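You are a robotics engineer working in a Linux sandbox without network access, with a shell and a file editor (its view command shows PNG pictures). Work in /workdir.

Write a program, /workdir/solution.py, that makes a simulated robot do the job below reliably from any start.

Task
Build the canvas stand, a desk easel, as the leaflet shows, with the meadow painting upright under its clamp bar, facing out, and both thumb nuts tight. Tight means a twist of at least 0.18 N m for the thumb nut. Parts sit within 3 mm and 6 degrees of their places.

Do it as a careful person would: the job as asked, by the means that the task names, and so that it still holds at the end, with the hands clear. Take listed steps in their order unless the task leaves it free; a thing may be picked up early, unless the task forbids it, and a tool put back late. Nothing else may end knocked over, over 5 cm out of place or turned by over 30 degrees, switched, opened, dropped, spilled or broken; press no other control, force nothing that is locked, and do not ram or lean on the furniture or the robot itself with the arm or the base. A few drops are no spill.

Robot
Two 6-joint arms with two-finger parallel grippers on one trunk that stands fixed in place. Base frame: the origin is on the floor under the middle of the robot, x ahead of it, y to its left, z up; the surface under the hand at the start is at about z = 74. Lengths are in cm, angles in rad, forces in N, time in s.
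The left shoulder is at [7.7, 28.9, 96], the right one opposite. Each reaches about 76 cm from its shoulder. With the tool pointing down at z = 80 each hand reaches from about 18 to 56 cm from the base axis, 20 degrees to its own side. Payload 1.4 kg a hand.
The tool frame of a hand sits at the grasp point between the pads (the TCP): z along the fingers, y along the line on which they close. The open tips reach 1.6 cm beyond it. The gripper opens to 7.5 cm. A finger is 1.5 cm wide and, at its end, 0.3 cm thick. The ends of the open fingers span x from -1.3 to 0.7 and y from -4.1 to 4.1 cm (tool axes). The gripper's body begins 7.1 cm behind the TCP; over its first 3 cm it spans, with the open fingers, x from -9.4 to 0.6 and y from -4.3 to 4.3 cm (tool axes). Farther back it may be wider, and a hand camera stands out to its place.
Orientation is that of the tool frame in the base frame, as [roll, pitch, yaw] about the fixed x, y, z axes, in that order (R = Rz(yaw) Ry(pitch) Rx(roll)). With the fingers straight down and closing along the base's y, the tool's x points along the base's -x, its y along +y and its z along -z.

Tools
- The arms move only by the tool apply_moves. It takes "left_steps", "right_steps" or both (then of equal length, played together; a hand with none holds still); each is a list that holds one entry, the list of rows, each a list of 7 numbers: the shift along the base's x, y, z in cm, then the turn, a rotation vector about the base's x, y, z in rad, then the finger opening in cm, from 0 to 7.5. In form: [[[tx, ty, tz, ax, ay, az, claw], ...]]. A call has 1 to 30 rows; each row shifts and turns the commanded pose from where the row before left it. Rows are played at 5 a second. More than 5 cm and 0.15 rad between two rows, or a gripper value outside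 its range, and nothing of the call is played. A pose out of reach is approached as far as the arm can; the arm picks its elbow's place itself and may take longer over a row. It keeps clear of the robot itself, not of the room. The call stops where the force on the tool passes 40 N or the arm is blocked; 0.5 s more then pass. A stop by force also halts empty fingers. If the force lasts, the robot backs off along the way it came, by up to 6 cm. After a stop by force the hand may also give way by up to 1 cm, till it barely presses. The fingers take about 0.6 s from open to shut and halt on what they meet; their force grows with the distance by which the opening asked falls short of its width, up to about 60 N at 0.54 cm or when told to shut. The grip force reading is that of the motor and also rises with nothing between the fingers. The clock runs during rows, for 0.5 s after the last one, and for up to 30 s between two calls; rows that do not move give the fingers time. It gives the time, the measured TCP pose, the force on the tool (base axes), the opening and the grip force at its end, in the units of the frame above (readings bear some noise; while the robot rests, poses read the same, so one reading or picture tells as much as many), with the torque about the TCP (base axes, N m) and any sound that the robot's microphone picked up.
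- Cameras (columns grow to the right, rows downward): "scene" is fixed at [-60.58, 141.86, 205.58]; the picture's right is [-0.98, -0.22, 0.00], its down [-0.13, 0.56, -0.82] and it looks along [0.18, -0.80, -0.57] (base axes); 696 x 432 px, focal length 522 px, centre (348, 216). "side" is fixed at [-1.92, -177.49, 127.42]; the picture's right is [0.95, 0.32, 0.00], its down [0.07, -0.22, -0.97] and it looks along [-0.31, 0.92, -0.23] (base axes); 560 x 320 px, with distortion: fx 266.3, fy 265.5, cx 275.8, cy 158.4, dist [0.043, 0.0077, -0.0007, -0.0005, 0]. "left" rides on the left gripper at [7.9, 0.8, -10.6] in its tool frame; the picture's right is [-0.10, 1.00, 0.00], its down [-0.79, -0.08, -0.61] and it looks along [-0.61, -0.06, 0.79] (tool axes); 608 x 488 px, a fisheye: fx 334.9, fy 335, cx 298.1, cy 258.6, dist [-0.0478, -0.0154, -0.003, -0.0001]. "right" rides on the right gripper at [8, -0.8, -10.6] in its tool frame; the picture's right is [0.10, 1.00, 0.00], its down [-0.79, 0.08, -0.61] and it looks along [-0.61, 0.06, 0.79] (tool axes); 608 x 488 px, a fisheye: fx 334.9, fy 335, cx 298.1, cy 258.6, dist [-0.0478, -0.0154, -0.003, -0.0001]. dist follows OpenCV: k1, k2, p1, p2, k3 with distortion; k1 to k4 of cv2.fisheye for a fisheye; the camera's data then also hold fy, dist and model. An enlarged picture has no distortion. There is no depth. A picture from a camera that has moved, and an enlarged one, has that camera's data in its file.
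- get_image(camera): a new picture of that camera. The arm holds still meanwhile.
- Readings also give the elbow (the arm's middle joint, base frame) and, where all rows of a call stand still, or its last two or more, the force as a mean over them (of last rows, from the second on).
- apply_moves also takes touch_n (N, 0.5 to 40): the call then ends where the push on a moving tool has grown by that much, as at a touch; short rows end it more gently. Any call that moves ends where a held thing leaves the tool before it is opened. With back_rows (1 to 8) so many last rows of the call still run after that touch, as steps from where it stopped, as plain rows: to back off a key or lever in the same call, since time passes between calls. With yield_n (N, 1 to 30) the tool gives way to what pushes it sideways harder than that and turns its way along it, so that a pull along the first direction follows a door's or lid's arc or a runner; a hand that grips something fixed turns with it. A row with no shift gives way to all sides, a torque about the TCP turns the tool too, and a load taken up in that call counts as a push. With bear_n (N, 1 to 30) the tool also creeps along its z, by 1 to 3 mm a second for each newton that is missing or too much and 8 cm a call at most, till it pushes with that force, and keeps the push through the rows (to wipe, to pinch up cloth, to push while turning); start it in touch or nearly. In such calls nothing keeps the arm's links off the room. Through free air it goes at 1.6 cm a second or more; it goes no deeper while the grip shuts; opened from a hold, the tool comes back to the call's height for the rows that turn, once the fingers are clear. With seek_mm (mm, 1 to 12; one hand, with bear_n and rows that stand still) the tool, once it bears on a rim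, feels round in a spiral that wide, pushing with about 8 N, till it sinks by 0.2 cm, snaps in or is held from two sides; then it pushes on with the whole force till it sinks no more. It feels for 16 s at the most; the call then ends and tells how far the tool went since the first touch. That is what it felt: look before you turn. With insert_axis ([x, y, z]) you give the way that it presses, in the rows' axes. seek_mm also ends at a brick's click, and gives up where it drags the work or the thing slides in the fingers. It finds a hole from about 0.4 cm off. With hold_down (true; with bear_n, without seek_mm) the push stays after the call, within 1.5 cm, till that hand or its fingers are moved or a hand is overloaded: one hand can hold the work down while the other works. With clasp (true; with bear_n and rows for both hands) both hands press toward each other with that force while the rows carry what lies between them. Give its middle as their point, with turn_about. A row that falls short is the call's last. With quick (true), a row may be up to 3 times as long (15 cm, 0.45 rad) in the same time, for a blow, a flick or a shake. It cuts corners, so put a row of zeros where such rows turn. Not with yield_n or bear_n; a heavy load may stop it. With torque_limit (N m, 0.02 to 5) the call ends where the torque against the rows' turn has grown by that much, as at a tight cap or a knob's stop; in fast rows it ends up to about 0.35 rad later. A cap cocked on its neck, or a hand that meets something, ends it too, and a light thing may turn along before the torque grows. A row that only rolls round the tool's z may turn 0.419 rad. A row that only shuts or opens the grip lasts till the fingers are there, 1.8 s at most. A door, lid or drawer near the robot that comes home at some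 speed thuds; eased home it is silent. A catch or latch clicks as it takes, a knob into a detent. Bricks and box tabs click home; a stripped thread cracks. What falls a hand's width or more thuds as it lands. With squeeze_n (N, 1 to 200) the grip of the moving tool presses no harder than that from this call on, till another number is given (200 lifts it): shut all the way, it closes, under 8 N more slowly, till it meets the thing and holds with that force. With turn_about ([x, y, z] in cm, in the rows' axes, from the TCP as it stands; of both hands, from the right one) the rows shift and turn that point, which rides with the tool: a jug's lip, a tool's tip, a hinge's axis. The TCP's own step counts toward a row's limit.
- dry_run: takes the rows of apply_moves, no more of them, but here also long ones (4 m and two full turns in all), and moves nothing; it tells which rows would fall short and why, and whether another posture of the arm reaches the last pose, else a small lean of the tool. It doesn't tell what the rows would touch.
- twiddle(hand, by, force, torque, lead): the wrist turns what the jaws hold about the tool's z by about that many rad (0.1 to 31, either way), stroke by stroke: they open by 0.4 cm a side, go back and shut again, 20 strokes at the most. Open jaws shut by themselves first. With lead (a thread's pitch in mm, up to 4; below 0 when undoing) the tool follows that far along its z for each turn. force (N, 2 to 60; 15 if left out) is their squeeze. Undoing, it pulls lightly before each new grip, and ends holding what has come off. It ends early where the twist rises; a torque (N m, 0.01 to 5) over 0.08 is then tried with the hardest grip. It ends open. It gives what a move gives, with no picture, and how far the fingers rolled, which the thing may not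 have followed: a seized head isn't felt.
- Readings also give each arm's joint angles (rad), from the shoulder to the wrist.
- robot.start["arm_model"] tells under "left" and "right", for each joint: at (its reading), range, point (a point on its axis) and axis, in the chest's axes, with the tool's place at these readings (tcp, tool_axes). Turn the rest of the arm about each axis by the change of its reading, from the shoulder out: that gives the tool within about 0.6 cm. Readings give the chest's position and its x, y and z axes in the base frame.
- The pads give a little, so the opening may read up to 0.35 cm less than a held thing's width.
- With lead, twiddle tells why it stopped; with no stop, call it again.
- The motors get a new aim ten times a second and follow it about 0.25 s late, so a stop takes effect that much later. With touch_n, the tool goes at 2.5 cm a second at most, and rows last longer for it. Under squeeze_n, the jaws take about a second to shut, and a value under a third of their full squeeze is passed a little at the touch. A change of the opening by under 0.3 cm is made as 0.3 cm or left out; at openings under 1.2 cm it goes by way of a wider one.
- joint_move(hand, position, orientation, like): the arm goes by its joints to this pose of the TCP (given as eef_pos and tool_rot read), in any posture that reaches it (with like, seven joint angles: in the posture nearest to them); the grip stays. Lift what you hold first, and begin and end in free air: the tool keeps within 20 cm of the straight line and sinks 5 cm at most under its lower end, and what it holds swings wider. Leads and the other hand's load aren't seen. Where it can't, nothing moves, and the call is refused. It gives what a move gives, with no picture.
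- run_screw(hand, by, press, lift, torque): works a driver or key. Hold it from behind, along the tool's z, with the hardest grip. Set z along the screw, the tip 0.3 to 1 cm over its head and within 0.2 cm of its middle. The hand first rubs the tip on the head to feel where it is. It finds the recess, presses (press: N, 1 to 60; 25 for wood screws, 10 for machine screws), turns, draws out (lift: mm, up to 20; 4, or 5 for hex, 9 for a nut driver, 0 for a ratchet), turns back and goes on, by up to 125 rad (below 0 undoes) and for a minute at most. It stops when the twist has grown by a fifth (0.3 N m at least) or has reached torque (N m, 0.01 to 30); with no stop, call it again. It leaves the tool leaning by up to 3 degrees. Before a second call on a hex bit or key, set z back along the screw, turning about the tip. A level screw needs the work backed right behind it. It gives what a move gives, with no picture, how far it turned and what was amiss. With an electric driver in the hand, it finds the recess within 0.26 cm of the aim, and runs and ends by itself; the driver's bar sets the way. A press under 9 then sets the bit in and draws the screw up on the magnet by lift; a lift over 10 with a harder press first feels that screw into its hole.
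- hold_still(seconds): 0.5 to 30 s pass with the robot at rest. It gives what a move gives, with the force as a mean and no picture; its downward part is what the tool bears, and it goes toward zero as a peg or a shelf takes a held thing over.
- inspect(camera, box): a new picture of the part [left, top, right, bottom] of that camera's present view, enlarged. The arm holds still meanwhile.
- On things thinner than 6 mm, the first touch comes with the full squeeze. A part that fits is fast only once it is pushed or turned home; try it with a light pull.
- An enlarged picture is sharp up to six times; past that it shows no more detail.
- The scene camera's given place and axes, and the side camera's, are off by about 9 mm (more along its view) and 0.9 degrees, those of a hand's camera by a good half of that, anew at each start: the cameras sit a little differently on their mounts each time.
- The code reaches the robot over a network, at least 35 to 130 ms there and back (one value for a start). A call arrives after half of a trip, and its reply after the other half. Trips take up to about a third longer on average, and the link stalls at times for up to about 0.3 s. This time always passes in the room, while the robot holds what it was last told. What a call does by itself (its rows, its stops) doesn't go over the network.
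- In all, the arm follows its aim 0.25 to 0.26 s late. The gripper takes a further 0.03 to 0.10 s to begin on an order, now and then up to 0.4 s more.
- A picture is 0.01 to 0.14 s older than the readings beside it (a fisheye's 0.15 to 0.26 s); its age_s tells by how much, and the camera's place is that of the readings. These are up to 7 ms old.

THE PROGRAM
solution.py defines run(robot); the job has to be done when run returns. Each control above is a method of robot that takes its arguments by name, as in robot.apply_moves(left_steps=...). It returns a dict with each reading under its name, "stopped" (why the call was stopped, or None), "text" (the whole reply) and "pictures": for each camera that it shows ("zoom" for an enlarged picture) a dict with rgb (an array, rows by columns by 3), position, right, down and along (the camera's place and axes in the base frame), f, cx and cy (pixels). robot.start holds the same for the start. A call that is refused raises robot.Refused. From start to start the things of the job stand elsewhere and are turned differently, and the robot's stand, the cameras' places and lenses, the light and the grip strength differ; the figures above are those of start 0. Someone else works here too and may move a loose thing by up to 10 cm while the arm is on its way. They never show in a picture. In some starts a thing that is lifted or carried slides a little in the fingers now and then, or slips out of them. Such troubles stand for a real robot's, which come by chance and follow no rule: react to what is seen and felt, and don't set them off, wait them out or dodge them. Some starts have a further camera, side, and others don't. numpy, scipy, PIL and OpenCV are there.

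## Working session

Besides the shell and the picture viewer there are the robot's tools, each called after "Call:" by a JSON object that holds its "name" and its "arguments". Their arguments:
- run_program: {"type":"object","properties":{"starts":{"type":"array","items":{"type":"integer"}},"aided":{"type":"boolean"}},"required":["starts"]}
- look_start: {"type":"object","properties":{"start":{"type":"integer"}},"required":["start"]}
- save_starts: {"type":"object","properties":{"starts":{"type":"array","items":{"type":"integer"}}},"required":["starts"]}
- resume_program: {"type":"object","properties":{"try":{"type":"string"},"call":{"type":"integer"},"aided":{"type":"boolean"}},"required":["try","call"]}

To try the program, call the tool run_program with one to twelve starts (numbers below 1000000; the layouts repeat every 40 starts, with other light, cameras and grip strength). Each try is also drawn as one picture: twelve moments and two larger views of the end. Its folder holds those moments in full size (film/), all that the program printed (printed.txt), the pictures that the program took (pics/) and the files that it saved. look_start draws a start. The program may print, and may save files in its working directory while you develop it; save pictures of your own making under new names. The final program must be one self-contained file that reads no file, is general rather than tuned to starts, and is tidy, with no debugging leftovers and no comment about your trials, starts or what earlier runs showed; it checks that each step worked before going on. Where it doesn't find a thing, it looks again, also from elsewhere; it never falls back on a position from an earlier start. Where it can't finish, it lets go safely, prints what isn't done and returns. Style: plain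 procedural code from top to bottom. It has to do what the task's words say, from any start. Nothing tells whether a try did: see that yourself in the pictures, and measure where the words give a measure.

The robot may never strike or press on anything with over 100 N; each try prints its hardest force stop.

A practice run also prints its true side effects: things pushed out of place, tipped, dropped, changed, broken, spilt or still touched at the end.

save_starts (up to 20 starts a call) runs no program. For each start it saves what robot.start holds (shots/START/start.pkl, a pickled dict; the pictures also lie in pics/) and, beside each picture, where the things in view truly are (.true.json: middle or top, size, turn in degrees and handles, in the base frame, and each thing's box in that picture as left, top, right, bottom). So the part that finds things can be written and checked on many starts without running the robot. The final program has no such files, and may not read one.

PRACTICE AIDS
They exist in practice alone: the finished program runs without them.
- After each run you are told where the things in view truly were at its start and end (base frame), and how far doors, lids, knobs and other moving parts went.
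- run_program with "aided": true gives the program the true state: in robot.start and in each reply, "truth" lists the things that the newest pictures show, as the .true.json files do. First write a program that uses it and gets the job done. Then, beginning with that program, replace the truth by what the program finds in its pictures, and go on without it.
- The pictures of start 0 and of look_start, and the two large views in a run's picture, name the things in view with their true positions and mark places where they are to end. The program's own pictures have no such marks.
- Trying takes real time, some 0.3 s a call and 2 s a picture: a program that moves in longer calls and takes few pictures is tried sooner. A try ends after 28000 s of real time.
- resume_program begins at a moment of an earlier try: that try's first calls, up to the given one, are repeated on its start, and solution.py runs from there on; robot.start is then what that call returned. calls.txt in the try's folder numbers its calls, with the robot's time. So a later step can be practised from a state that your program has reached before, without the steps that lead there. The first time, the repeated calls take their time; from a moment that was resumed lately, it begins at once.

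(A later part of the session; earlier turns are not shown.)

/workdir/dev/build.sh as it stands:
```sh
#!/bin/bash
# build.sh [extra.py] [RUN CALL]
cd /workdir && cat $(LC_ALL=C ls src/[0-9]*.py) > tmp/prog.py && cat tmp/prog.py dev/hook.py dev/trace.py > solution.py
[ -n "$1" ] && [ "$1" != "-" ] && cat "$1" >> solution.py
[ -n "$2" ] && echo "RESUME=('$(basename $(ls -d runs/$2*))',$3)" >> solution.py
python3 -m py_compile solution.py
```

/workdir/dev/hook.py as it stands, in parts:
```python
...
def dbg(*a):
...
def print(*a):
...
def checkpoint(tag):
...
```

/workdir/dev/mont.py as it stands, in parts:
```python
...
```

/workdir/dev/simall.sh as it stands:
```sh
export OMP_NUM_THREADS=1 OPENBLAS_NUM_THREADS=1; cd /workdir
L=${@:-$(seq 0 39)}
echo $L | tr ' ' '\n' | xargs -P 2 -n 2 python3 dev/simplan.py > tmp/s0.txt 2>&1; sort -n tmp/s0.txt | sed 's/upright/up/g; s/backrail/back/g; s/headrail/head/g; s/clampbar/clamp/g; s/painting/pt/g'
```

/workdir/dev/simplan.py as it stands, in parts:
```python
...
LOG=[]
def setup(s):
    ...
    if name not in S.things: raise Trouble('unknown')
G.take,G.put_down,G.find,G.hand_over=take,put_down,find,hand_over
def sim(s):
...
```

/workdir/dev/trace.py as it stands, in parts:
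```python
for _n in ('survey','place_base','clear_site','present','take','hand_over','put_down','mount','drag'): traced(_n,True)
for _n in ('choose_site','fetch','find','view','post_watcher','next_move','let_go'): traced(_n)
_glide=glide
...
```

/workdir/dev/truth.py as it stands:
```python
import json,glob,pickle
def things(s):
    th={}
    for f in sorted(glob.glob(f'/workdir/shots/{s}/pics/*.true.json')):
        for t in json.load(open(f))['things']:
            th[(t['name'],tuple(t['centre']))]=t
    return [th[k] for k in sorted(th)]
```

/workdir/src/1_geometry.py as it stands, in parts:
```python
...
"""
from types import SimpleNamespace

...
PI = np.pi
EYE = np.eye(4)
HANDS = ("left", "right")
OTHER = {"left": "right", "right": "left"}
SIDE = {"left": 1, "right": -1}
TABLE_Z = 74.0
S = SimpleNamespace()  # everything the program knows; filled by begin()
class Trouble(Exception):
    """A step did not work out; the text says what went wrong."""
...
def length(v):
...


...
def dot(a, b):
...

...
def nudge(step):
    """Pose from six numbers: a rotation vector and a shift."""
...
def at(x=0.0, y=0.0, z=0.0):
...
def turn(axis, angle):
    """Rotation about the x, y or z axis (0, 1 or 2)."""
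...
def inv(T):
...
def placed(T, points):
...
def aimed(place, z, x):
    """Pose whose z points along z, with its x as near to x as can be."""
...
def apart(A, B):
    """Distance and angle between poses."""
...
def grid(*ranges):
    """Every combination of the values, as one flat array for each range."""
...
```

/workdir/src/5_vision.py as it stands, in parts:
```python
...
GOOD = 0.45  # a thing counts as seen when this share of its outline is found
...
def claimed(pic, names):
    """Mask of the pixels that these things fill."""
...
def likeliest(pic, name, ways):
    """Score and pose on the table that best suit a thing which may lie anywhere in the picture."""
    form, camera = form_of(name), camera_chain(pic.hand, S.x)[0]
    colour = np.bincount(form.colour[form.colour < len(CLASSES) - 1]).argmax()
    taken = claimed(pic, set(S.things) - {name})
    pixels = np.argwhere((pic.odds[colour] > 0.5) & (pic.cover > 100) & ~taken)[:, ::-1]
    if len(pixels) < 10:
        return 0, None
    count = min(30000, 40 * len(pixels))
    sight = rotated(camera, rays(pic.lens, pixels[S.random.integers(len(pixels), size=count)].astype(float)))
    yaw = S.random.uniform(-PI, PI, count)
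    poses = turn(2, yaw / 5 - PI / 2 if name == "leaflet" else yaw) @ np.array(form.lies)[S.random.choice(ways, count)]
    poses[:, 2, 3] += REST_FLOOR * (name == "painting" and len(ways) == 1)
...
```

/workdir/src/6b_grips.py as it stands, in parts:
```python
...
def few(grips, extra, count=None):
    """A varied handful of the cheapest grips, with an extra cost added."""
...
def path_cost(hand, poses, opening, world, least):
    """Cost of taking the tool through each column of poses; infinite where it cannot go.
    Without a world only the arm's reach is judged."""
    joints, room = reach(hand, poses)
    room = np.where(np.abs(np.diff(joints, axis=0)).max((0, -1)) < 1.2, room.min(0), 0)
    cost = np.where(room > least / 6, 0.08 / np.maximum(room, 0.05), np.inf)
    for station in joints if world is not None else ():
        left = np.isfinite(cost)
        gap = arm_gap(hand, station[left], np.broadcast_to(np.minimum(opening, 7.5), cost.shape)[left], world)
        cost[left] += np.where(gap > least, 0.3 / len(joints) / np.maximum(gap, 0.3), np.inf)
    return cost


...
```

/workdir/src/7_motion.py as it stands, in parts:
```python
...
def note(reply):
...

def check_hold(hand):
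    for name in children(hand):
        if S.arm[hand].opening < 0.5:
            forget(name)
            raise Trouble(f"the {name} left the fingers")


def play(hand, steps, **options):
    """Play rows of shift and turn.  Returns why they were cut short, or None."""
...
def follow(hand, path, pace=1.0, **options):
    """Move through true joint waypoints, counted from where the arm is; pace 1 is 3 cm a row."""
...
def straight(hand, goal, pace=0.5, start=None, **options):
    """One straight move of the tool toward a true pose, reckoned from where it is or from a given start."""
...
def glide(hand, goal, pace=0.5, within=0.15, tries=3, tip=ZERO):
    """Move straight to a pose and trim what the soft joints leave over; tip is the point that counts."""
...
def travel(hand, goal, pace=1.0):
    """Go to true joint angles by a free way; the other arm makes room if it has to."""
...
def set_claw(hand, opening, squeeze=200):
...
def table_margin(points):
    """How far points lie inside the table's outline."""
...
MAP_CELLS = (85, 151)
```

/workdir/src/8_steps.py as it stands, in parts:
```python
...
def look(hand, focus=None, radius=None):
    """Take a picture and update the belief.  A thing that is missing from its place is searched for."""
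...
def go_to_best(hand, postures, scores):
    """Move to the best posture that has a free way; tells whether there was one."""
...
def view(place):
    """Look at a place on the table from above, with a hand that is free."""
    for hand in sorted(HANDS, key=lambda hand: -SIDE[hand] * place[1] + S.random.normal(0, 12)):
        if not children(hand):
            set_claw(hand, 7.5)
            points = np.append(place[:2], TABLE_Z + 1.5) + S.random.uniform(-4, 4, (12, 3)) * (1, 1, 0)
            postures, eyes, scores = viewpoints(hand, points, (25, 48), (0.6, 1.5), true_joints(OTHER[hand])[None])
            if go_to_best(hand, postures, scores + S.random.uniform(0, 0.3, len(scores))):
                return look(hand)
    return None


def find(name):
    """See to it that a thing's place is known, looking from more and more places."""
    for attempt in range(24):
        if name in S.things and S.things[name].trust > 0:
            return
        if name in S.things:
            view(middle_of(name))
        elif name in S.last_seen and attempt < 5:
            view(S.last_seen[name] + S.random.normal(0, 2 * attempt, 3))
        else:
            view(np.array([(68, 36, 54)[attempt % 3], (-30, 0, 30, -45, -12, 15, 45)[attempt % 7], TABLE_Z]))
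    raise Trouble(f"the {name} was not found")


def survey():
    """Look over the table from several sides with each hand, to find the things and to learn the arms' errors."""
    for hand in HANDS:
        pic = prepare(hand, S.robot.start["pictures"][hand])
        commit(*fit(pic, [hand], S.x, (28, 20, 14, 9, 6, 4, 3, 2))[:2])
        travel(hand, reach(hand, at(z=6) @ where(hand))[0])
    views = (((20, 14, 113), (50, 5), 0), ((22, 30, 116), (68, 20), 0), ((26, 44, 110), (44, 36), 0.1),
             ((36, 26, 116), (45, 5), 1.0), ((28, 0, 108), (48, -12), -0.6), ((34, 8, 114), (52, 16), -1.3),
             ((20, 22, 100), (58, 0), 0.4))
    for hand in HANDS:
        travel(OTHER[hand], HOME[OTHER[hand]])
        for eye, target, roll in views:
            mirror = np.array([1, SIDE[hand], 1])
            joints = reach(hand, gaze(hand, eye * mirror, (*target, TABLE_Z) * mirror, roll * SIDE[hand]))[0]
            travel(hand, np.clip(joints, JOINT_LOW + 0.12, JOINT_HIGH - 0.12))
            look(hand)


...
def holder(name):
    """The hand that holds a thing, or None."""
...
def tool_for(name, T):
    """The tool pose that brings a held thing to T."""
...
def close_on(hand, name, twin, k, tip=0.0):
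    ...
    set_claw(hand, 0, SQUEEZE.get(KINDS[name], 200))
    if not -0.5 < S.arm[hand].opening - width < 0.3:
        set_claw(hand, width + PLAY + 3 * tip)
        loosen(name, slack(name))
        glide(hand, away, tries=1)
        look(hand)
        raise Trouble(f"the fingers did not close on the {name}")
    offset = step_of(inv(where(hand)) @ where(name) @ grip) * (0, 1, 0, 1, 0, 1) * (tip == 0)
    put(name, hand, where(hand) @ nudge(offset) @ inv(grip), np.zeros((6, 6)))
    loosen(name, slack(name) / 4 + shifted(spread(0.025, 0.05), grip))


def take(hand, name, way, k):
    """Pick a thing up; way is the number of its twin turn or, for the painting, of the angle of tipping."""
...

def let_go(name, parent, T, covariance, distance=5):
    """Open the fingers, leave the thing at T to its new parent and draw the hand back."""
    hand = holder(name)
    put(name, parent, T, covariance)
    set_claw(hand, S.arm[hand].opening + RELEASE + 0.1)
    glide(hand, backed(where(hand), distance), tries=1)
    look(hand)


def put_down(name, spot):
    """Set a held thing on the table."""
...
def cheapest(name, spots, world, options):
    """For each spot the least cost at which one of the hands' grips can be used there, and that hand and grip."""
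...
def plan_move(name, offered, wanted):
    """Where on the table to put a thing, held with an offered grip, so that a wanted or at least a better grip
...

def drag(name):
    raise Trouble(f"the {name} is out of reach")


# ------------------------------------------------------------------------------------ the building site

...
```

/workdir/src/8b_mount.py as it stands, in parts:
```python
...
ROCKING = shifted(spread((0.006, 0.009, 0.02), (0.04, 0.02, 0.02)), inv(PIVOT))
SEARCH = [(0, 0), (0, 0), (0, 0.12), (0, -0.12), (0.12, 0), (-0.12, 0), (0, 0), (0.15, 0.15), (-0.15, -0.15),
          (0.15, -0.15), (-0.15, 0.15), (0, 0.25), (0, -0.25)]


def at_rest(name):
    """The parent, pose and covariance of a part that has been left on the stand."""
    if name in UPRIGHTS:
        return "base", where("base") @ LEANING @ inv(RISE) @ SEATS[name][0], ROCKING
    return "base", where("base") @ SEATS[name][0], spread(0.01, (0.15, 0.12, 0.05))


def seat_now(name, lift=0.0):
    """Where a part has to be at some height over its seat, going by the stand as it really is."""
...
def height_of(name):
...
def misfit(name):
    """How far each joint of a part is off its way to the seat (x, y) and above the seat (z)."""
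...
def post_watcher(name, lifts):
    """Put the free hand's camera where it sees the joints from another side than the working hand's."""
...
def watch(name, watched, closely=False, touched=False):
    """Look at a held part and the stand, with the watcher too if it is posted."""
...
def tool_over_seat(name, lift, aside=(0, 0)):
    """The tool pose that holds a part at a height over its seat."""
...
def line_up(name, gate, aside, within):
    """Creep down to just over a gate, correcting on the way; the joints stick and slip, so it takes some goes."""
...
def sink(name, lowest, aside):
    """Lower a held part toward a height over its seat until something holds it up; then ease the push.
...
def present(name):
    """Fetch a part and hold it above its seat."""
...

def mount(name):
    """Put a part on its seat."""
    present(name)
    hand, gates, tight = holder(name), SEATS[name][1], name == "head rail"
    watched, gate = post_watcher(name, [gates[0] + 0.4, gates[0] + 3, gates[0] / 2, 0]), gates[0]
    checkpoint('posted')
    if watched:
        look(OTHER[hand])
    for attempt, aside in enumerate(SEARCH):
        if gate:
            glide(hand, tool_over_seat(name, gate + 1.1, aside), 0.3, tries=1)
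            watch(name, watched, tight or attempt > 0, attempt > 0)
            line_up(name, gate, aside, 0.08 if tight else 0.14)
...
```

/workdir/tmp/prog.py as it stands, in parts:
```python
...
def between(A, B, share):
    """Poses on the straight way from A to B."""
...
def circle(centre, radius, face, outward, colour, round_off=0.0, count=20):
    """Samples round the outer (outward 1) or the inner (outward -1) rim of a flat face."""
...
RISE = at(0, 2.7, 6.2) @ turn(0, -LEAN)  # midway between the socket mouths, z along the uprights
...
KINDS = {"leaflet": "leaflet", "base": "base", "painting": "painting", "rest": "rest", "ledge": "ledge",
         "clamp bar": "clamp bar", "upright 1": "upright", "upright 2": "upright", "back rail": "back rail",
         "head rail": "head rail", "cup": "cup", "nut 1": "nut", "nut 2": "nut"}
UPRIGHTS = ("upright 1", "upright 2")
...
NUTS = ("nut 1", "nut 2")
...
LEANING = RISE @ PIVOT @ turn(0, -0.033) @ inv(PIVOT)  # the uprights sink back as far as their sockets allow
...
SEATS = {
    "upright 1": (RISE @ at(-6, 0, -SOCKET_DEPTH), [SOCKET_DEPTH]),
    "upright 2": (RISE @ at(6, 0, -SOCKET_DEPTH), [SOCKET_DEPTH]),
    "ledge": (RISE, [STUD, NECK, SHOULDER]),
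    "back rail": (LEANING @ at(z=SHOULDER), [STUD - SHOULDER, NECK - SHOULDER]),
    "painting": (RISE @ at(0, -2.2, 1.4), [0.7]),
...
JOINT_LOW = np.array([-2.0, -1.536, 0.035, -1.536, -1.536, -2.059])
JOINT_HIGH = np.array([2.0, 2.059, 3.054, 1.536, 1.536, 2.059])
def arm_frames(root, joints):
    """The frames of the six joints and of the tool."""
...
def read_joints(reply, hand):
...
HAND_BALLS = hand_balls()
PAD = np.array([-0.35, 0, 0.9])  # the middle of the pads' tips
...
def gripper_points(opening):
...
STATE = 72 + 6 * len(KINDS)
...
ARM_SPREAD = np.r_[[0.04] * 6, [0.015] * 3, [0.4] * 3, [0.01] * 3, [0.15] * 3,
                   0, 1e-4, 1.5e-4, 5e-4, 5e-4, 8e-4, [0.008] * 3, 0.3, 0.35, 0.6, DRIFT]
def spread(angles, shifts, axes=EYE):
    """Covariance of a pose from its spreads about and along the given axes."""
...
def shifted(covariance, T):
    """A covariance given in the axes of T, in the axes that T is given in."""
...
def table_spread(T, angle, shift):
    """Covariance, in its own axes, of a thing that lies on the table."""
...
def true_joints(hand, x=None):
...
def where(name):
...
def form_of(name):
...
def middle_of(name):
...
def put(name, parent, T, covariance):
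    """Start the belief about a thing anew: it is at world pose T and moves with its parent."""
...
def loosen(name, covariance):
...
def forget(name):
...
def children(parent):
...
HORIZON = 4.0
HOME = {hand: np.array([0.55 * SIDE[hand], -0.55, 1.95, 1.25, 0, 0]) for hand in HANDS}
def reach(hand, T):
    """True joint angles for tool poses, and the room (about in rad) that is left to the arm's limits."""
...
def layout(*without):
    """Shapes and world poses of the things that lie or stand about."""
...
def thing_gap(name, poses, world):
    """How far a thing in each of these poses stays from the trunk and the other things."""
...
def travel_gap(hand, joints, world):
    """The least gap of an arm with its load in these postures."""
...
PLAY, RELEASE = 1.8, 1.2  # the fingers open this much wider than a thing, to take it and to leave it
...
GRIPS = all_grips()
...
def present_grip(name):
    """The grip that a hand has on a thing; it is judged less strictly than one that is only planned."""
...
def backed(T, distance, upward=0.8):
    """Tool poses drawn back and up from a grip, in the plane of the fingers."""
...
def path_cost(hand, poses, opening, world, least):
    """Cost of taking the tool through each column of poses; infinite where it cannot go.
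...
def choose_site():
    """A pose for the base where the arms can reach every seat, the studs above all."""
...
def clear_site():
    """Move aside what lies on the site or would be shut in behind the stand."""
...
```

View /workdir/tmp/a.png

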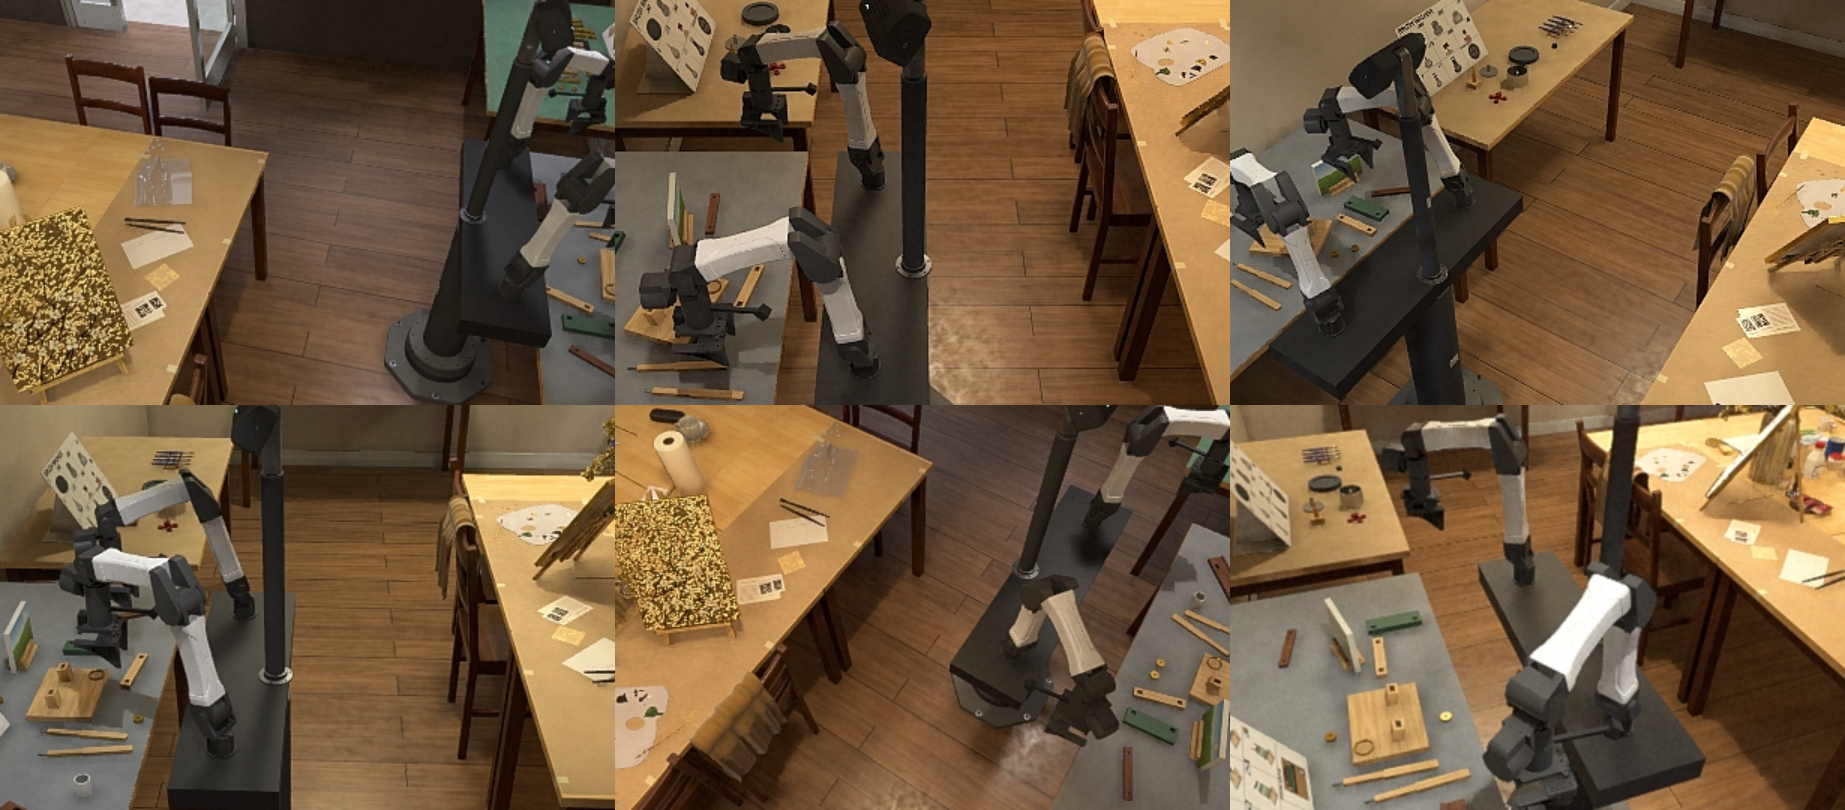

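```bash
cd /workdir; cat > src/8c_screw.py <<'E'


# ------------------------------------------------------------------------------------ the thumb nuts

NUT_GRIP = at(z=1.1 + PAD[2]) @ turn(0, PI)
NUT_WIDTH = 2.6
LEAD = 0.1 / (2 * PI)  # how far a nut sinks for each rad
TIGHT = 0.3  # N m as read at the wrist; the task's 0.18 with room for the joints' friction


def round_nut(hand, name, angles):
    """Tool poses with the fingers round a nut, at angles about its stud."""
    place = where(name)[:3, 3]
    return aimed(place, seat_now(name)[:3, 2], S.arm[hand].root[:3, 3] - place) @ turn(2, angles) @ NUT_GRIP


def stroke_range(hand, name):
    """First and last angle of the longest stroke that a hand can give a nut."""
    angles = np.arange(2.2, -2.25, -0.1)
    poses = round_nut(hand, name, angles)
    stations = np.stack([poses @ at(z=height_of(name)), poses, poses @ at(z=-2.5)])
    free = np.isfinite(path_cost(hand, stations, NUT_WIDTH + PLAY, layout(name, "head rail", *UPRIGHTS), 0.5))
    runs = np.split(angles, np.nonzero(~free)[0])
    longest = max(runs, key=len)[1:]
    return longest[[0, -1]] if len(longest) > 6 else np.zeros(2)


def swing(hand, name, angle, pace, **options):
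    """Turn the hand about a nut's stud to an angle; turning clockwise, it takes the nut down the thread."""
    x = (inv(round_nut(hand, name, 0.0) @ inv(NUT_GRIP)) @ where(hand))[:2, 0]
    now = np.arctan2(x[1], x[0])
    angles = np.linspace(now, angle, int(abs(angle - now) / 0.1) + 2)
    drop = np.clip(LEAD * (now - angles), 0, max(height_of(name), 0))
    joints = reach(hand, round_nut(hand, name, angles) @ at(z=drop))[0]
    joints += np.linspace(1, 0, len(joints))[:, None] * (true_joints(hand) - joints[0])
    S.things[name].pose = S.things[name].pose @ at(z=-drop[-1])
    return follow(hand, joints[1:], pace, **options)


def tighten(hand, name, first):
    """Turn a nut on in small steps until the twist is high enough.  Returns the twist, or 0 if it stays loose."""
    twists = [0.0] * 5
    for angle in first - 0.05 * np.arange(1, 12):
        swing(hand, name, angle, 0.3)
        twists.append(dot(np.array(S.reply[hand + "_wrist_torque"]), seat_now(name)[:3, 2]))
        if np.mean(twists[-2:]) > TIGHT or np.mean(twists[-5:]) > 0.85 * TIGHT:
            return max(twists)
    return 0


def screw(name):
    """Run a nut down its stud with a light grip, stroke by stroke, and tighten it with a firm one."""
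    hand = max(HANDS, key=lambda hand: np.ptp(stroke_range(hand, name)))
    (first, last), firm = stroke_range(hand, name), False
    if first == last:
        raise Trouble(f"the {name} cannot be turned where it is")
    set_claw(hand, NUT_WIDTH + PLAY)
    travel(OTHER[hand], HOME[OTHER[hand]])
    travel(hand, reach(hand, round_nut(hand, name, first) @ at(z=-2.5))[0])
    for stroke in range(70):
        if stroke % 4 == 0 or firm:
            loosen(name, spread(0.01, (0.06, 0.06, 0.1)))
            look(hand)
        if apart(where(hand), round_nut(hand, name, first))[0] > 0.16:
            glide(hand, round_nut(hand, name, first), 0.3, tries=2)
        set_claw(hand, 0, 200 if firm else 12)
        if abs(S.arm[hand].opening - NUT_WIDTH) > 0.4:
            break
        twist = tighten(hand, name, first) if firm else 0
        firm = not firm and (swing(hand, name, last, 2, quick=True, torque_limit=0.15) or height_of(name) < 0.02)
        set_claw(hand, NUT_WIDTH + PLAY)
        if twist:
            glide(hand, where(hand) @ at(z=-3), tries=1)
            watch_stand(hand)
            if height_of(name) > 0.4:
                raise Trouble(f"the {name} binds above the head rail")
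            print(f"The {name} is tightened to about {twist:.2f} N m.")
            return
        swing(hand, name, first, 2.5, quick=True)
    set_claw(hand, NUT_WIDTH + PLAY)
    glide(hand, where(hand) @ at(z=-3), tries=1)
    confirm(name, height_of(name))
    raise Trouble(f"the {name} does not get tight")
E
python3 - <<'E'
import re
p='/workdir/src/8b_mount.py'; s=open(p).read()
s=s.replace('''def at_rest(name):
    """The parent, pose and covariance of a part that has been left on the stand."""
    if name in UPRIGHTS:
        return "base", where("base") @ LEANING @ inv(RISE) @ SEATS[name][0], ROCKING
    return "base", where("base") @ SEATS[name][0], spread(0.01, (0.15, 0.12, 0.05))
''','''def at_rest(name, lift=0.0):
    """The parent, pose and covariance of a part that has been left on the stand."""
    if name in UPRIGHTS:
        return "base", where("base") @ LEANING @ inv(RISE) @ SEATS[name][0], ROCKING
    return "base", where("base") @ SEATS[name][0] @ at(z=lift), spread(0.01, (0.15, 0.12, 0.05))


def mounted(name):
    return name in S.things and S.things[name].parent == "base"


def confirm(name, lift=0.0):
    """Look from several sides whether a part is on its seat; if it is not, it counts as lost."""
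    put(name, *at_rest(name, lift))
    for _ in range(4):
        pic = view(middle_of(name))
        if pic and pic.shares.get(name, 0) > GOOD:
            return True
    forget(name)
    return False


def watch_stand(hand):
    """Look at the stand after it may have been shifted."""
    loosen("base", table_spread(where("base"), 0.04, 0.4))
    look(hand)
''')
i=s.index('def mount(name):')
s=s[:i]+'''def insert(name):
    """Lower a part that is held above the stand onto its seat, trying again a little aside where it catches."""
    hand, gates, tight = holder(name), SEATS[name][1], name in ("head rail", *NUTS)
    watched, gate = post_watcher(name, [gates[0] + 0.4, gates[0] + 3, gates[0] / 2, 0]), gates[0]
    checkpoint('posted')
    if watched:
        look(OTHER[hand])
    for attempt, aside in enumerate(SEARCH):
        if gate:
            glide(hand, tool_over_seat(name, gate + 1.1, aside), 0.3, tries=1)
            watch(name, watched, tight or attempt > 0, attempt > 0)
            line_up(name, gate, aside, 0.08 if tight else 0.14)
        else:
            glide(hand, tool_over_seat(name, height_of(name) + 0.2), 0.2, tries=1)
        sink(name, LOWEST.get(KINDS[name], -0.5), aside if gate else (0, 0))
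        watch(name, watched, name == "head rail", True)
        off = misfit(name)
        dbg('   after sink',off.ravel())
        if off[:, 2].max() < (0.95 if name in NUTS else 0.4) and abs(off[0, 0]) < (0.18 if name == "painting" else 0.6):
            return
        gate = max([gate for gate in gates if abs(gate - off[:, 2].max()) < 0.5 or name == "painting"] + [0])
        gate = gates[0] if off[:, 2].max() > gates[0] or length(off[:, :2]).max() > 0.8 else gate
    raise Trouble(f"the {name} does not go onto its place")


def mount(name):
    """Put a part on its seat and see that it stays there."""
    present(name)
    try:
        insert(name)
    except Trouble:
        if holder(name):
            rise = at(z=max(SEATS[name][1][0] + 2.5 - height_of(name), 0))
            glide(holder(name), tool_for(name, where(name) @ rise), 0.3, tries=1)
            raise
        back_out()
        if confirm(name, THREAD * (name in NUTS)):
            return
        raise
    lift = THREAD * (name in NUTS)
    if let_go(name, *at_rest(name, lift)).shares.get(name, 0) < GOOD and not confirm(name, lift):
        raise Trouble(f"the {name} did not stay on its place")
'''
s=s.replace('''(0.15, -0.15), (-0.15, 0.15), (0, 0.25), (0, -0.25)]
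''','''(0.15, -0.15), (-0.15, 0.15), (0, 0.25), (0, -0.25)]
THREAD = 0.7  # a nut slides down its stud to this height before the thread takes it
LOWEST = {"painting": -0.05, "cup": -0.1, "nut": THREAD - 0.3}  # aims for the parts that are not pressed home
''')
open(p,'w').write(s)

p='/workdir/src/8_steps.py'; s=open(p).read()
s=s.replace('''    glide(hand, backed(where(hand), distance), tries=1)
    look(hand)
''','''    glide(hand, backed(where(hand), 5), tries=1)
    return look(hand)
''').replace('def let_go(name, parent, T, covariance, distance=5):','def let_go(name, parent, T, covariance):')
s=s.replace('''            points = np.append(place[:2], TABLE_Z + 1.5) + S.random.uniform(-4, 4, (12, 3)) * (1, 1, 0)
''','''            points = np.maximum(place, (0, -99, TABLE_Z + 1.5)) + S.random.uniform(-4, 4, (12, 3)) * (1, 1, 0)
''').replace('"""Look at a place on the table from above, with a hand that is free."""','"""Look at a place from above, with a hand that is free."""')
s=s.replace("view(S.last_seen[name] + S.random.normal(0, 2 * attempt, 3))","view(np.append(S.random.normal(S.last_seen[name][:2], 3 * attempt), TABLE_Z))")
s=s.replace('''        travel(hand, reach(hand, at(z=6) @ where(hand))[0])
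''','''        straight(hand, at(z=6) @ where(hand), 1)
''').replace('''        travel(OTHER[hand], HOME[OTHER[hand]])
        for eye, target, roll in views:''','''        go_to_best(OTHER[hand], [HOME[OTHER[hand]]], np.zeros(1))
        for eye, target, roll in views:''').replace('''            travel(hand, np.clip(joints, JOINT_LOW + 0.12, JOINT_HIGH - 0.12))
            look(hand)
''','''            if go_to_best(hand, [np.clip(joints, JOINT_LOW + 0.12, JOINT_HIGH - 0.12)], np.zeros(1)):
                look(hand)
''')
s=s.replace('''    put(name, hand, where(hand) @ nudge(offset) @ inv(grip), np.zeros((6, 6)))
''','''    put(name, hand, where(hand) @ nudge(offset) @ inv(grip), np.zeros((6, 6)))
    S.arm[hand].hold = S.arm[hand].opening
''')
s=s.replace('''def drag(name):
    raise Trouble(f"the {name} is out of reach")
''','''def fingertip_poses(name, count):
    """Random tool poses in which the shut fingers touch the top of a thing."""
    solid, half = where(name) @ form_of(name).poses[0], form_of(name).half[0]
    spots = placed(solid, np.maximum(half - 2.7, 0) * S.random.uniform(-1, 1, (count, 3)))
    spots[:, 2] = solid[2, 3] + np.abs(solid[2, :3]) @ half
    bearing, tilt, roll = S.random.uniform((-PI, 0, -PI), (PI, 1.35, PI), (count, 3)).T
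    poses = turn(2, bearing) @ turn(1, PI - tilt) @ turn(2, roll)
    tips = placed(poses, gripper_points(0)[:6])
    poses[:, :3, 3] = spots - tips[np.arange(count), tips[..., 2].argmin(1)] + HAND_BALLS[0, 3] * Z
    return poses


def plan_drag(hand, name):
    """Cost, tool pose and shift of the best way for a hand to slide a thing to where it is easier to take."""
    form, T, world = form_of(name), where(name), layout(name)
    poses = fingertip_poses(name, 30000)
    poses = np.repeat(poses[reach(hand, poses)[1] > 0.06][:500], 6, 0)
    far, heading = S.random.uniform((2, -PI), (14, PI), (len(poses), 2)).T
    shifts, above = at(far * np.cos(heading), far * np.sin(heading)), at(z=0.8) @ poses
    cost = path_cost(hand, np.stack([above, at(z=4) @ poses]), 0, layout(), 0.35) if len(poses) else far
    keep = np.isfinite(cost)
    if not keep.any():
        return (np.inf,)
    poses, shifts, above, cost = poses[keep], shifts[keep], above[keep], cost[keep] + 0.02 * far[keep]
    cost += path_cost(hand, np.stack([shifts @ above, shifts @ at(z=4) @ poses]), 0, world, 0.35) + 0.6 * (1 + poses[:, 2, 2])
    for share in (0.25, 0.5, 0.75, 1):
        gaps = thing_gap(name, (EYE + share * (shifts - EYE)) @ T, world)
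        cost += np.where(gaps > min(thing_gap(name, T[None], world)[0] - 0.2, 0.8), 0.05 * (HORIZON - gaps), np.inf)
    margins = table_margin(placed(np.concatenate([T[None], shifts @ T]), form.skin[::9])).min(-1)
    cost += np.where(margins[1:] > min(margins[0] - 0.3, 1), 0, np.inf)
    cost += 0.1 * length(placed(shifts @ T, form.middle[None])[:, 0, :2] - (42, 22 * SIDE[hand]))
    order = np.argsort(cost)[:min(40, np.isfinite(cost).sum())]
    if not len(order):
        return (np.inf,)
    ends = (EYE + 0.8 * (shifts[order] - EYE)) @ T
    cost = cost[order] + np.minimum(cheapest(name, ends, world, {hand: GRIPS[KINDS[name]]})[0], 4)
    return cost.min(), hand, poses[order[cost.argmin()]], shifts[order[cost.argmin()]]


def drag(name):
    """Press a fingertip on a thing that no grip reaches and slide it over the table."""
    cost, *plan = min((plan_drag(hand, name) for hand in HANDS), key=lambda plan: plan[0])
    if not plan:
        raise Trouble(f"the {name} is out of reach")
    hand, touch, shift = plan
    before, press = where(name), dict(bear_n=10 if name == "base" else 3, insert_axis=[0, 0, -1])
    travel(hand, reach(hand, at(z=4) @ touch)[0])
    if look(hand).shares.get(name, 1) < 0.35 or name not in S.things:
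        return
    set_claw(hand, 0)
    glide(hand, at(*(middle_of(name) - placed(before, form_of(name).middle[None])[0] + 0.2 * Z)) @ touch, 0.3)
    play(hand, np.zeros((8, 6)), **press)
    start = where(hand)
    straight(hand, shift @ start, 0.2, **press)
    after = at(*(where(hand) - start)[:2, 3]) @ where(name)
    glide(hand, at(z=4) @ where(hand), tries=1)
    put(name, "table", after, table_spread(after, 0.3, 2))
    S.things[name].trust = 0
    set_claw(hand, 7.5)
    look(hand)
''')
open(p,'w').write(s)

p='/workdir/src/7_motion.py'; s=open(p).read()
s=s.replace('''def check_hold(hand):
    for name in children(hand):
        if S.arm[hand].opening < 0.5:
            forget(name)
            raise Trouble(f"the {name} left the fingers")
''','''def check_holds():
    for hand in HANDS:
        for name in children(hand):
            if S.arm[hand].opening < S.arm[hand].hold - 0.6:
                forget(name)
                raise Trouble(f"the {name} left the fingers")
''').replace('''        check_hold(hand)
        if stopped:
''','''        if stopped and children(hand):
            note(S.robot.hold_still(seconds=0.5))
        check_holds()
        if stopped:
''')
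open(p,'w').write(s)

p='/workdir/src/5_vision.py'; s=open(p).read()
s=s.replace("taken = claimed(pic, set(S.things) - {name})","taken = claimed(pic, set(S.things) - {name, *children(name)})")
open(p,'w').write(s)
E
cat > src/9_main.py <<'E'


# ------------------------------------------------------------------------------------ the job

def begin(robot):
    start = robot.start
    S.robot, S.random, S.things, S.arm, S.last_seen = robot, np.random.default_rng(0), {}, {}, {}
    S.x, S.P = np.zeros(STATE), np.diag(np.r_[ARM_SPREAD, ARM_SPREAD, np.zeros(STATE - 72)] ** 2)
    S.floor = np.stack(grid(np.arange(MAP_CELLS[0]) + 10.0, np.arange(MAP_CELLS[1]) - 75.0, [TABLE_Z]), -1)
    S.handled, S.site, S.setbacks = set(), None, 0
    S.grey_votes = np.zeros(len(S.floor))
    for hand in HANDS:
        lens, joints = start["pictures"][hand], read_joints(start, hand)
        root = at(*start["chest position"]) @ at(6, 30 * SIDE[hand])
        mount = inv(arm_frames(root, joints)[-1]) @ aimed(lens["position"], lens["along"], lens["right"])
        S.arm[hand] = SimpleNamespace(root=root, mount=mount, joints=joints, grey=None, claw=7.5, hold=0.0)
    note(start)


def back_out():
    """Draw both hands away from whatever they are close to."""
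    for hand in HANDS:
        if travel_gap(hand, true_joints(hand)[None], layout())[0] < 1.5:
            ways = np.array([backed(where(hand), 4), at(z=4) @ where(hand), where(hand) @ at(z=-4)])
            joints, room = reach(hand, ways)
            with suppress(Trouble):
                straight(hand, ways[np.argmax(travel_gap(hand, joints, layout()) - 9 * (room < 0))], 0.3)


def persist(step, *arguments):
    """Do a step; after a setback back out and do it anew."""
    for S.setbacks in range(7):
        try:
            return step(*arguments)
        except Trouble as trouble:
            print(f"Setback: {trouble}.")
            back_out()
    raise Trouble("there were too many setbacks")


def build(name):
    find("base")
    if not mounted(name):
        mount(name)
    if name in NUTS:
        screw(name)


def set_aside(name):
    """Leave a part that is still held on the table."""
    hand = holder(name)
    if hand:
        cost, *plan = plan_move(name, {hand: present_grip(name)}, {hand: 0 for hand in HANDS})
        if not plan:
            raise Trouble(f"no place was found for the {name}")
        put_down(name, plan[2])


def run(robot):
    begin(robot)
    done = []
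    try:
        survey()
        persist(place_base)
        for name in SEATS:
            persist(build, name)
            done.append(name)
    except (Trouble, robot.Refused) as trouble:
        print(f"Giving up: {trouble}.")
    for step, *arguments in [(set_aside, name) for name in SEATS] + [(travel, hand, HOME[hand]) for hand in HANDS]:
        with suppress(Trouble, robot.Refused):
            persist(step, *arguments)
    missing = [name for name in SEATS if name not in done]
    print("Not done: " + ", ".join(missing) + "." if missing else "The stand is built.")
E
sed -i 's/^from types import SimpleNamespace/from contextlib import suppress\nfrom types import SimpleNamespace/' src/1_geometry.py
sed -i "s/'mount','drag')/'mount','drag','screw')/; s/'next_move','let_go')/'next_move','let_go','confirm','tighten')/" dev/trace.py
python3 - <<'E'
p='/workdir/dev/simplan.py'; s=open(p).read()
s=s.replace("G.take,G.put_down,G.find,G.hand_over=take,put_down,find,hand_over","""def drag(name):
    cost,*plan=min((G.plan_drag(h,name) for h in HANDS),key=lambda p:p[0])
    if not plan: raise Trouble(f'the {name} is out of reach')
    put(name,'table',plan[2]@where(name),np.zeros((6,6))); LOG.append(f'{plan[0][0].upper()}:{name}:drag{plan[2][:2,3].round()}t{np.degrees(np.arccos(-plan[1][2,2])):.0f}>')
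G.take,G.put_down,G.find,G.hand_over,G.drag=take,put_down,find,hand_over,drag""")
open(p,'w').write(s)
E
dev/build.sh -; bash dev/simall.sh 1 6 8 14 25 35 15 16 21
```

```text
1 edge 17 site [ 45.5 -12. ] 113 R:back> L:base> R:base> L:up1^ L:up2^ L:ledge:drag[2.2.]t12> R:ledge^ L:nut1> 25s []
6 edge 31 site [44. 14.] 76 L:up2> L:back> R:base> L:base> L:up1^ R:up2^ L:ledge> L:ledge^ R:pt~1^^ R:clamp:drag[-10.-4.]t57> R:clamp:drag[2.1.]t36> R:clamp:drag[0.-2.]t44> R:clamp:drag[1.2.]t39> R:clamp:drag[-0.-3.]t44> R:clamp:drag[-1.2.]t38> R:clamp:drag[0.3.]t45> R:clamp:drag[-0.-3.]t37> R:clamp:drag[-2.2.]t40> R:clamp:drag[2.1.]t48> R:nut1> 65s ['no suitable grip was found for the clamp bar [ 69.126 -14.863]']
8 edge 28 site [41. 20.] 76 L:up1> R:up2> L:base> L:base> R:up2^ L:ledge:drag[-2.-13.]t31> L:ledge:drag[-8.-7.]t29> L:ledge^ L:back^ R:pt^ 27s []
14 edge 28 site [ 41. -12.] 104 R:back> L:base> R:base> L:up1^ R:up2^ R:pt~4 L:nut2:drag[-9.10.]t55> L:nut2> 23s []
15 edge 38 site [ 48.5 -28. ] 90 R:back> R:head> R:clamp> R:base:drag[-1.-3.]t47> L:base:drag[2.3.]t35> L:base:drag[-2.2.]t50> L:base:drag[2.-1.]t43> L:base:drag[-2.1.]t44> L:base:drag[3.-1.]t44> L:base:drag[-2.1.]t43> L:base:drag[2.-1.]t50> L:base:drag[-2.0.]t38> L:base:drag[2.-1.]t32> L:up1^ L:up2^ L:ledge^^ R:pt~3 L:cup> 47s ['base: no suitable grip was found for the base']
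16 edge 35 site [ 44. -16.] 90 R:back> R:base> L:up2^ L:ledge^ R:pt~1 R:head:drag[-14.1.]t44> R:head:drag[-4.7.]t23> L:nut2> 23s []
21 edge 29 site [44. 12.] 67 L:nut1> L:base> L:up1^ L:up2> L:ledge> L:ledge^ L:back:drag[-5.12.]t50> R:pt^ 29s []
25 edge 23 site [ 42.5 -14. ] 113 R:clamp> L:base> R:base> L:up1^ L:up2^ L:ledge^^ R:back^ R:pt~2 L:nut2:drag[-11.8.]t60> L:nut2> 30s []
35 edge 27 site [42.5 10. ] 67 L:up2> L:back> R:base> L:base> L:up1^ L:ledge^ R:pt^ R:nut2:drag[-13.-3.]t56> R:nut2> 26s []
```

```bash
cd /workdir; cat >> dev/tools.py <<'E'
def plan_view(title='',k=5):
    im=np.full((int(95*k),int(130*k),3),235,np.uint8)
    px=lambda p:np.stack([(65-p[...,1])*k,(95-p[...,0])*k],-1).astype(np.int32)
    for h in (30,-30):
        for r in (50,60,70): cv2.circle(im,tuple(px(np.array([6,h])).tolist()),r*k,(200,200,200),1)
    cv2.rectangle(im,tuple(px(np.array([17,43])).tolist()),tuple(px(np.array([0,-43])).tolist()),(80,80,80),-1)
    if getattr(S,'site',None) is not None: cv2.polylines(im,[cv2.convexHull(px(placed(S.site,form_of('base').skin)))],True,(0,0,255),1)
    for n in S.things:
        f=form_of(n); c={'leaflet':(255,255,255),'clamp bar':(60,140,60),'ledge':(40,60,120),'head rail':(40,60,120),'painting':(200,150,50),'cup':(180,180,180),'nut':(0,190,220)}.get(KINDS[n],(110,170,210))
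        for T,h in zip(where(n)@f.poses,f.half):
            hull=cv2.convexHull(px(placed(T,np.stack(grid(*[(-a,a) for a in h]),-1)))); cv2.fillConvexPoly(im,hull,c); cv2.polylines(im,[hull],True,(0,0,0),1)
    cv2.putText(im,str(title),(5,20),0,0.7,(0,0,0),2); return im
E
cat > tmp/p5.py <<'E'
import sys; sys.path.insert(0,'/workdir/dev')
from simplan import *
ims=[]
for s in (6,15,21,16,8,35):
    setup(s); ims.append(plan_view(s,4))
cv2.imwrite('/workdir/tmp/a.png',np.vstack([np.hstack(ims[:3]),np.hstack(ims[3:])]))
E
python3 tmp/p5.py
```

```text
(no output)
```

View /workdir/tmp/a.png

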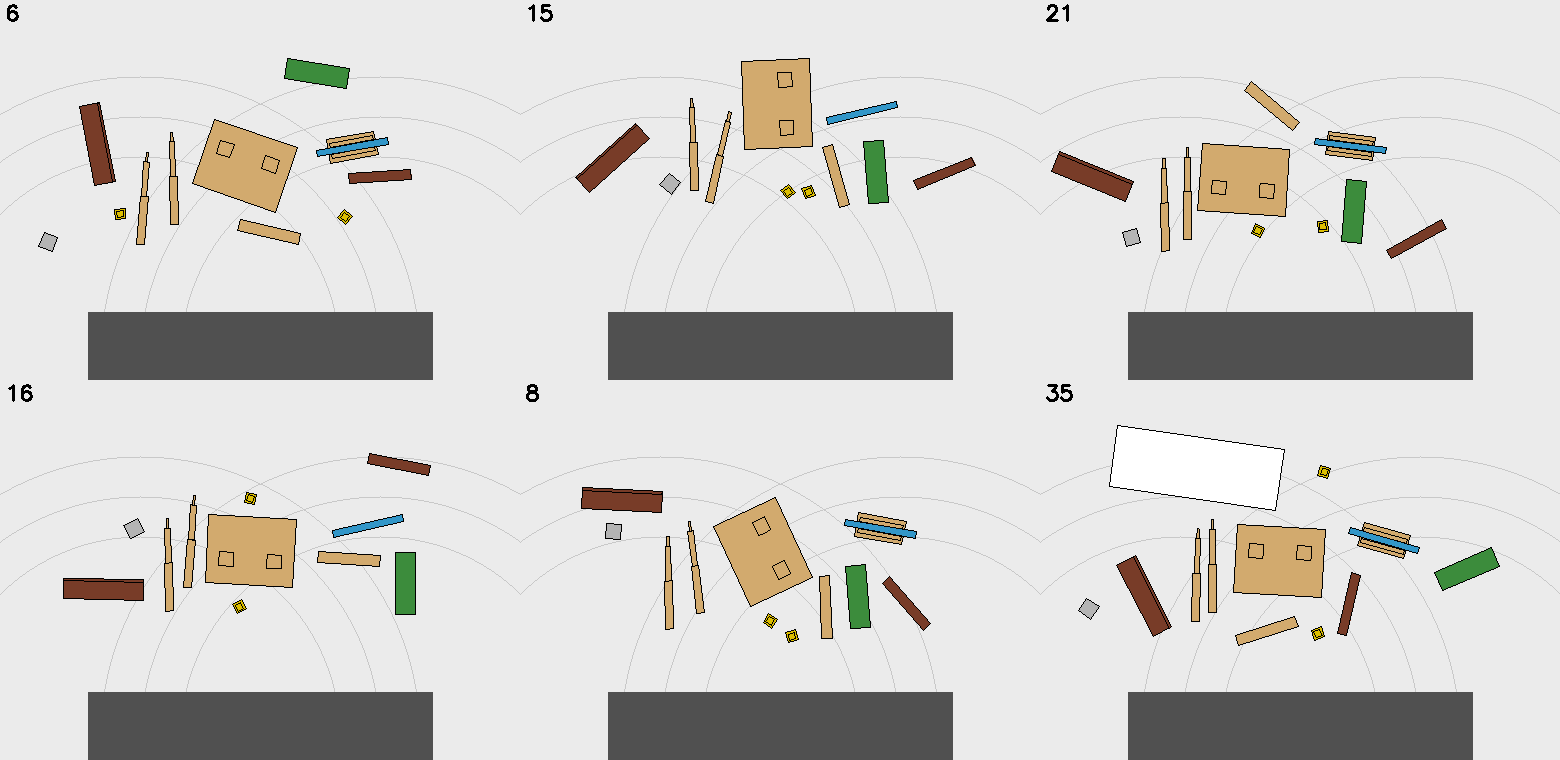

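```bash
cd /workdir; python3 - <<'E'
p='/workdir/src/8_steps.py'; s=open(p).read()
i=s.index('def plan_drag'); j=s.index('def drag(name)')
s=s[:i]+'''def slides(name):
    """Shifts along which a thing can be slid over the table, and the cost of each for taking the thing afterwards."""
    form, T, world = form_of(name), where(name), layout(name)
    far, heading = S.random.uniform((3, -PI), (26, PI), (900, 2)).T
    shifts = at(far * np.cos(heading), far * np.sin(heading))
    margins = table_margin(placed(np.concatenate([T[None], shifts @ T]), form.skin[::9])).min(-1)
    shifts = shifts[(margins[1:] > min(margins[0] - 0.3, 1)) & (length((shifts @ T)[:, :2, 3] - (30, 0)) < 42)]
    solid = layout(name, *(NUTS if name == "base" else ()))
    for share in np.linspace(0.1, 1, 10):
        gaps = thing_gap(name, (EYE + share * (shifts - EYE)) @ T, solid)
        shifts = shifts[gaps > min(thing_gap(name, T[None], solid)[0] - 0.2, 1)]
    shifts, grips = shifts[:120], few(GRIPS[KINDS[name]], 0, 300)
    picks = cheapest(name, (EYE + 0.85 * (shifts - EYE)) @ T, world, {hand: grips for hand in HANDS})[0]
    remote = 4 + 0.1 * length((shifts @ T)[:, :2, 3] - (40, 0)) + S.random.uniform(0, 0.5, len(shifts))
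    return shifts, np.minimum(picks, remote) + 0.03 * length(shifts[:, :3, 3]) - 0.1 * thing_gap(name, shifts @ T, world)


def plan_drag(name):
    """The hand, tool pose and shift that best slide a thing to where it can be taken."""
    (shifts, costs), best = slides(name), (np.inf,)
    for hand in HANDS:
        poses = fingertip_poses(name, 30000)
        poses = poses[reach(hand, poses)[1] > 0.06][:600]
        cost = path_cost(hand, np.stack([at(z=0.8) @ poses, at(z=4) @ poses]), 0, layout(), 0.35) + 0.6 * poses[:, 2, 2]
        order = np.argsort(cost)[:min(60, np.isfinite(cost).sum())]
        for k in np.argsort(costs)[:25] if len(order) else ():
            way = np.array([at(z=0.8) @ between(EYE, shifts[k], share) for share in (0.25, 0.5, 0.75, 1)] + [at(z=4) @ shifts[k]])
            total = costs[k] + cost[order] + path_cost(hand, way[:, None] @ poses[order], 0, layout(name), 0.35)
            best = min(best, (total.min(), hand, poses[order[total.argmin()]], shifts[k]), key=lambda plan: plan[0])
    if best[0] == np.inf:
        raise Trouble(f"the {name} is out of reach")
    return best[1:]


'''+s[j:]
s=s.replace('''    cost, *plan = min((plan_drag(hand, name) for hand in HANDS), key=lambda plan: plan[0])
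    if not plan:
        raise Trouble(f"the {name} is out of reach")
    hand, touch, shift = plan
''','''    hand, touch, shift = plan_drag(name)
''')
open(p,'w').write(s)
p='/workdir/src/6b_grips.py'; s=open(p).read()
s=s.replace("np.abs(np.diff(joints, axis=0)).max((0, -1)) < 1.2","np.abs(np.diff(joints, axis=0)).max(0).max(-1) < 1.2")
open(p,'w').write(s)
p='/workdir/dev/simplan.py'; s=open(p).read()
s=s.replace("""    cost,*plan=min((G.plan_drag(h,name) for h in HANDS),key=lambda p:p[0])
    if not plan: raise Trouble(f'the {name} is out of reach')
""","    plan=G.plan_drag(name)\n")
open(p,'w').write(s)
E
dev/build.sh -; bash dev/simall.sh 1 6 8 14 25 35 15 16 21
```

```text
1 edge 17 site [ 45.5 -12. ] 113 R:back> L:base> R:base> L:up1^ L:up2^ L:ledge:drag[2.3.]t18> R:ledge^ L:nut1> 21s []
6 edge 31 site [44. 14.] 76 L:up2> L:back> R:base> L:base> L:up1^ R:up2^ L:ledge> L:ledge^ R:pt~1^^ R:clamp:drag[-22.11.]t55> R:nut1> 28s []
8 edge 28 site [41. 20.] 76 L:up1> R:up2> L:base> L:base> R:up2^ L:ledge:drag[-6.-25.]t31> L:ledge:drag[-3.-3.]t25> L:back^ R:pt^ 21s []
14 edge 28 site [ 41. -12.] 104 R:back> L:base> R:base> L:up1^ R:up2^ R:pt~4 L:nut2:drag[-7.-0.]t56> R:nut2> 25s []
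15 edge 38 site [ 48.5 -28. ] 90 R:back> R:head> R:clamp> L:base:drag[3.-2.]t42> L:base:drag[-3.2.]t46> L:base:drag[2.-2.]t42> L:base:drag[-3.4.]t46> L:base:drag[2.-3.]t38> L:base:drag[-3.2.]t42> L:base:drag[1.-3.]t34> L:base:drag[-1.4.]t41> L:base:drag[1.-4.]t37> L:base:drag[0.4.]t40> L:up1^ L:up2^ L:ledge^^ R:pt~3 L:cup> 32s ['base: no suitable grip was found for the base']
16 edge 35 site [ 44. -16.] 90 R:back> R:base> L:up2^ L:ledge^ R:pt~1 R:head:drag[-25.-2.]t44> L:nut2> 16s []
21 edge 29 site [44. 12.] 67 L:nut1> L:base> L:up1^ L:up2> L:ledge> L:ledge^ L:back:drag[-8.3.]t44> R:pt^ 24s []
25 edge 23 site [ 42.5 -14. ] 113 R:clamp> L:base> R:base> L:up1^ L:up2^ L:ledge^^ R:back^ R:pt~2 L:nut2:drag[-3.-1.]t54> R:nut2> 29s []
35 edge 27 site [42.5 10. ] 67 L:up2> L:back> R:base> L:base> L:up1^ L:ledge^ R:pt^ R:nut2:drag[-5.-1.]t54> R:nut2> 26s []
```

```bash
cd /workdir; cat > tmp/p6.py <<'E'
import sys; sys.path.insert(0,'/workdir/dev')
from simplan import *
setup(15); S.site=G.choose_site(); G.clear_site()
sh,c=G.slides('base'); o=np.argsort(c)[:12]; print(len(c)); print(np.c_[sh[o,:2,3],c[o]])
cv2.imwrite('/workdir/tmp/a.png',plan_view(15,7))
T=where('base')
for dx in (-6,-9,-12,-15,-18,-21):
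    print(dx,[ (dy,G.cheapest('base',(at(dx,dy)@T)[None],[],{h:GRIPS['base'] for h in HANDS})[0][0].round(1)) for dy in (-8,-4,0,4)])
E
python3 tmp/p6.py
```

```text
4
[[ 2.812  1.32   7.24 ]
 [ 2.765 -2.082  7.491]
 [ 2.279 -2.651  7.543]
 [ 2.378 -2.646  7.585]]
-6 [(-8, np.float64(0.6)), (-4, np.float64(0.7)), (0, np.float64(0.7)), (4, np.float64(0.7))]
-9 [(-8, np.float64(0.6)), (-4, np.float64(0.6)), (0, np.float64(0.5)), (4, np.float64(0.5))]
-12 [(-8, np.float64(0.5)), (-4, np.float64(0.5)), (0, np.float64(0.5)), (4, np.float64(0.5))]
-15 [(-8, np.float64(0.5)), (-4, np.float64(0.5)), (0, np.float64(0.5)), (4, np.float64(0.5))]
-18 [(-8, np.float64(0.5)), (-4, np.float64(0.5)), (0, np.float64(0.5)), (4, np.float64(0.5))]
-21 [(-8, np.float64(0.5)), (-4, np.float64(0.5)), (0, np.float64(0.5)), (4, np.float64(0.5))]
```

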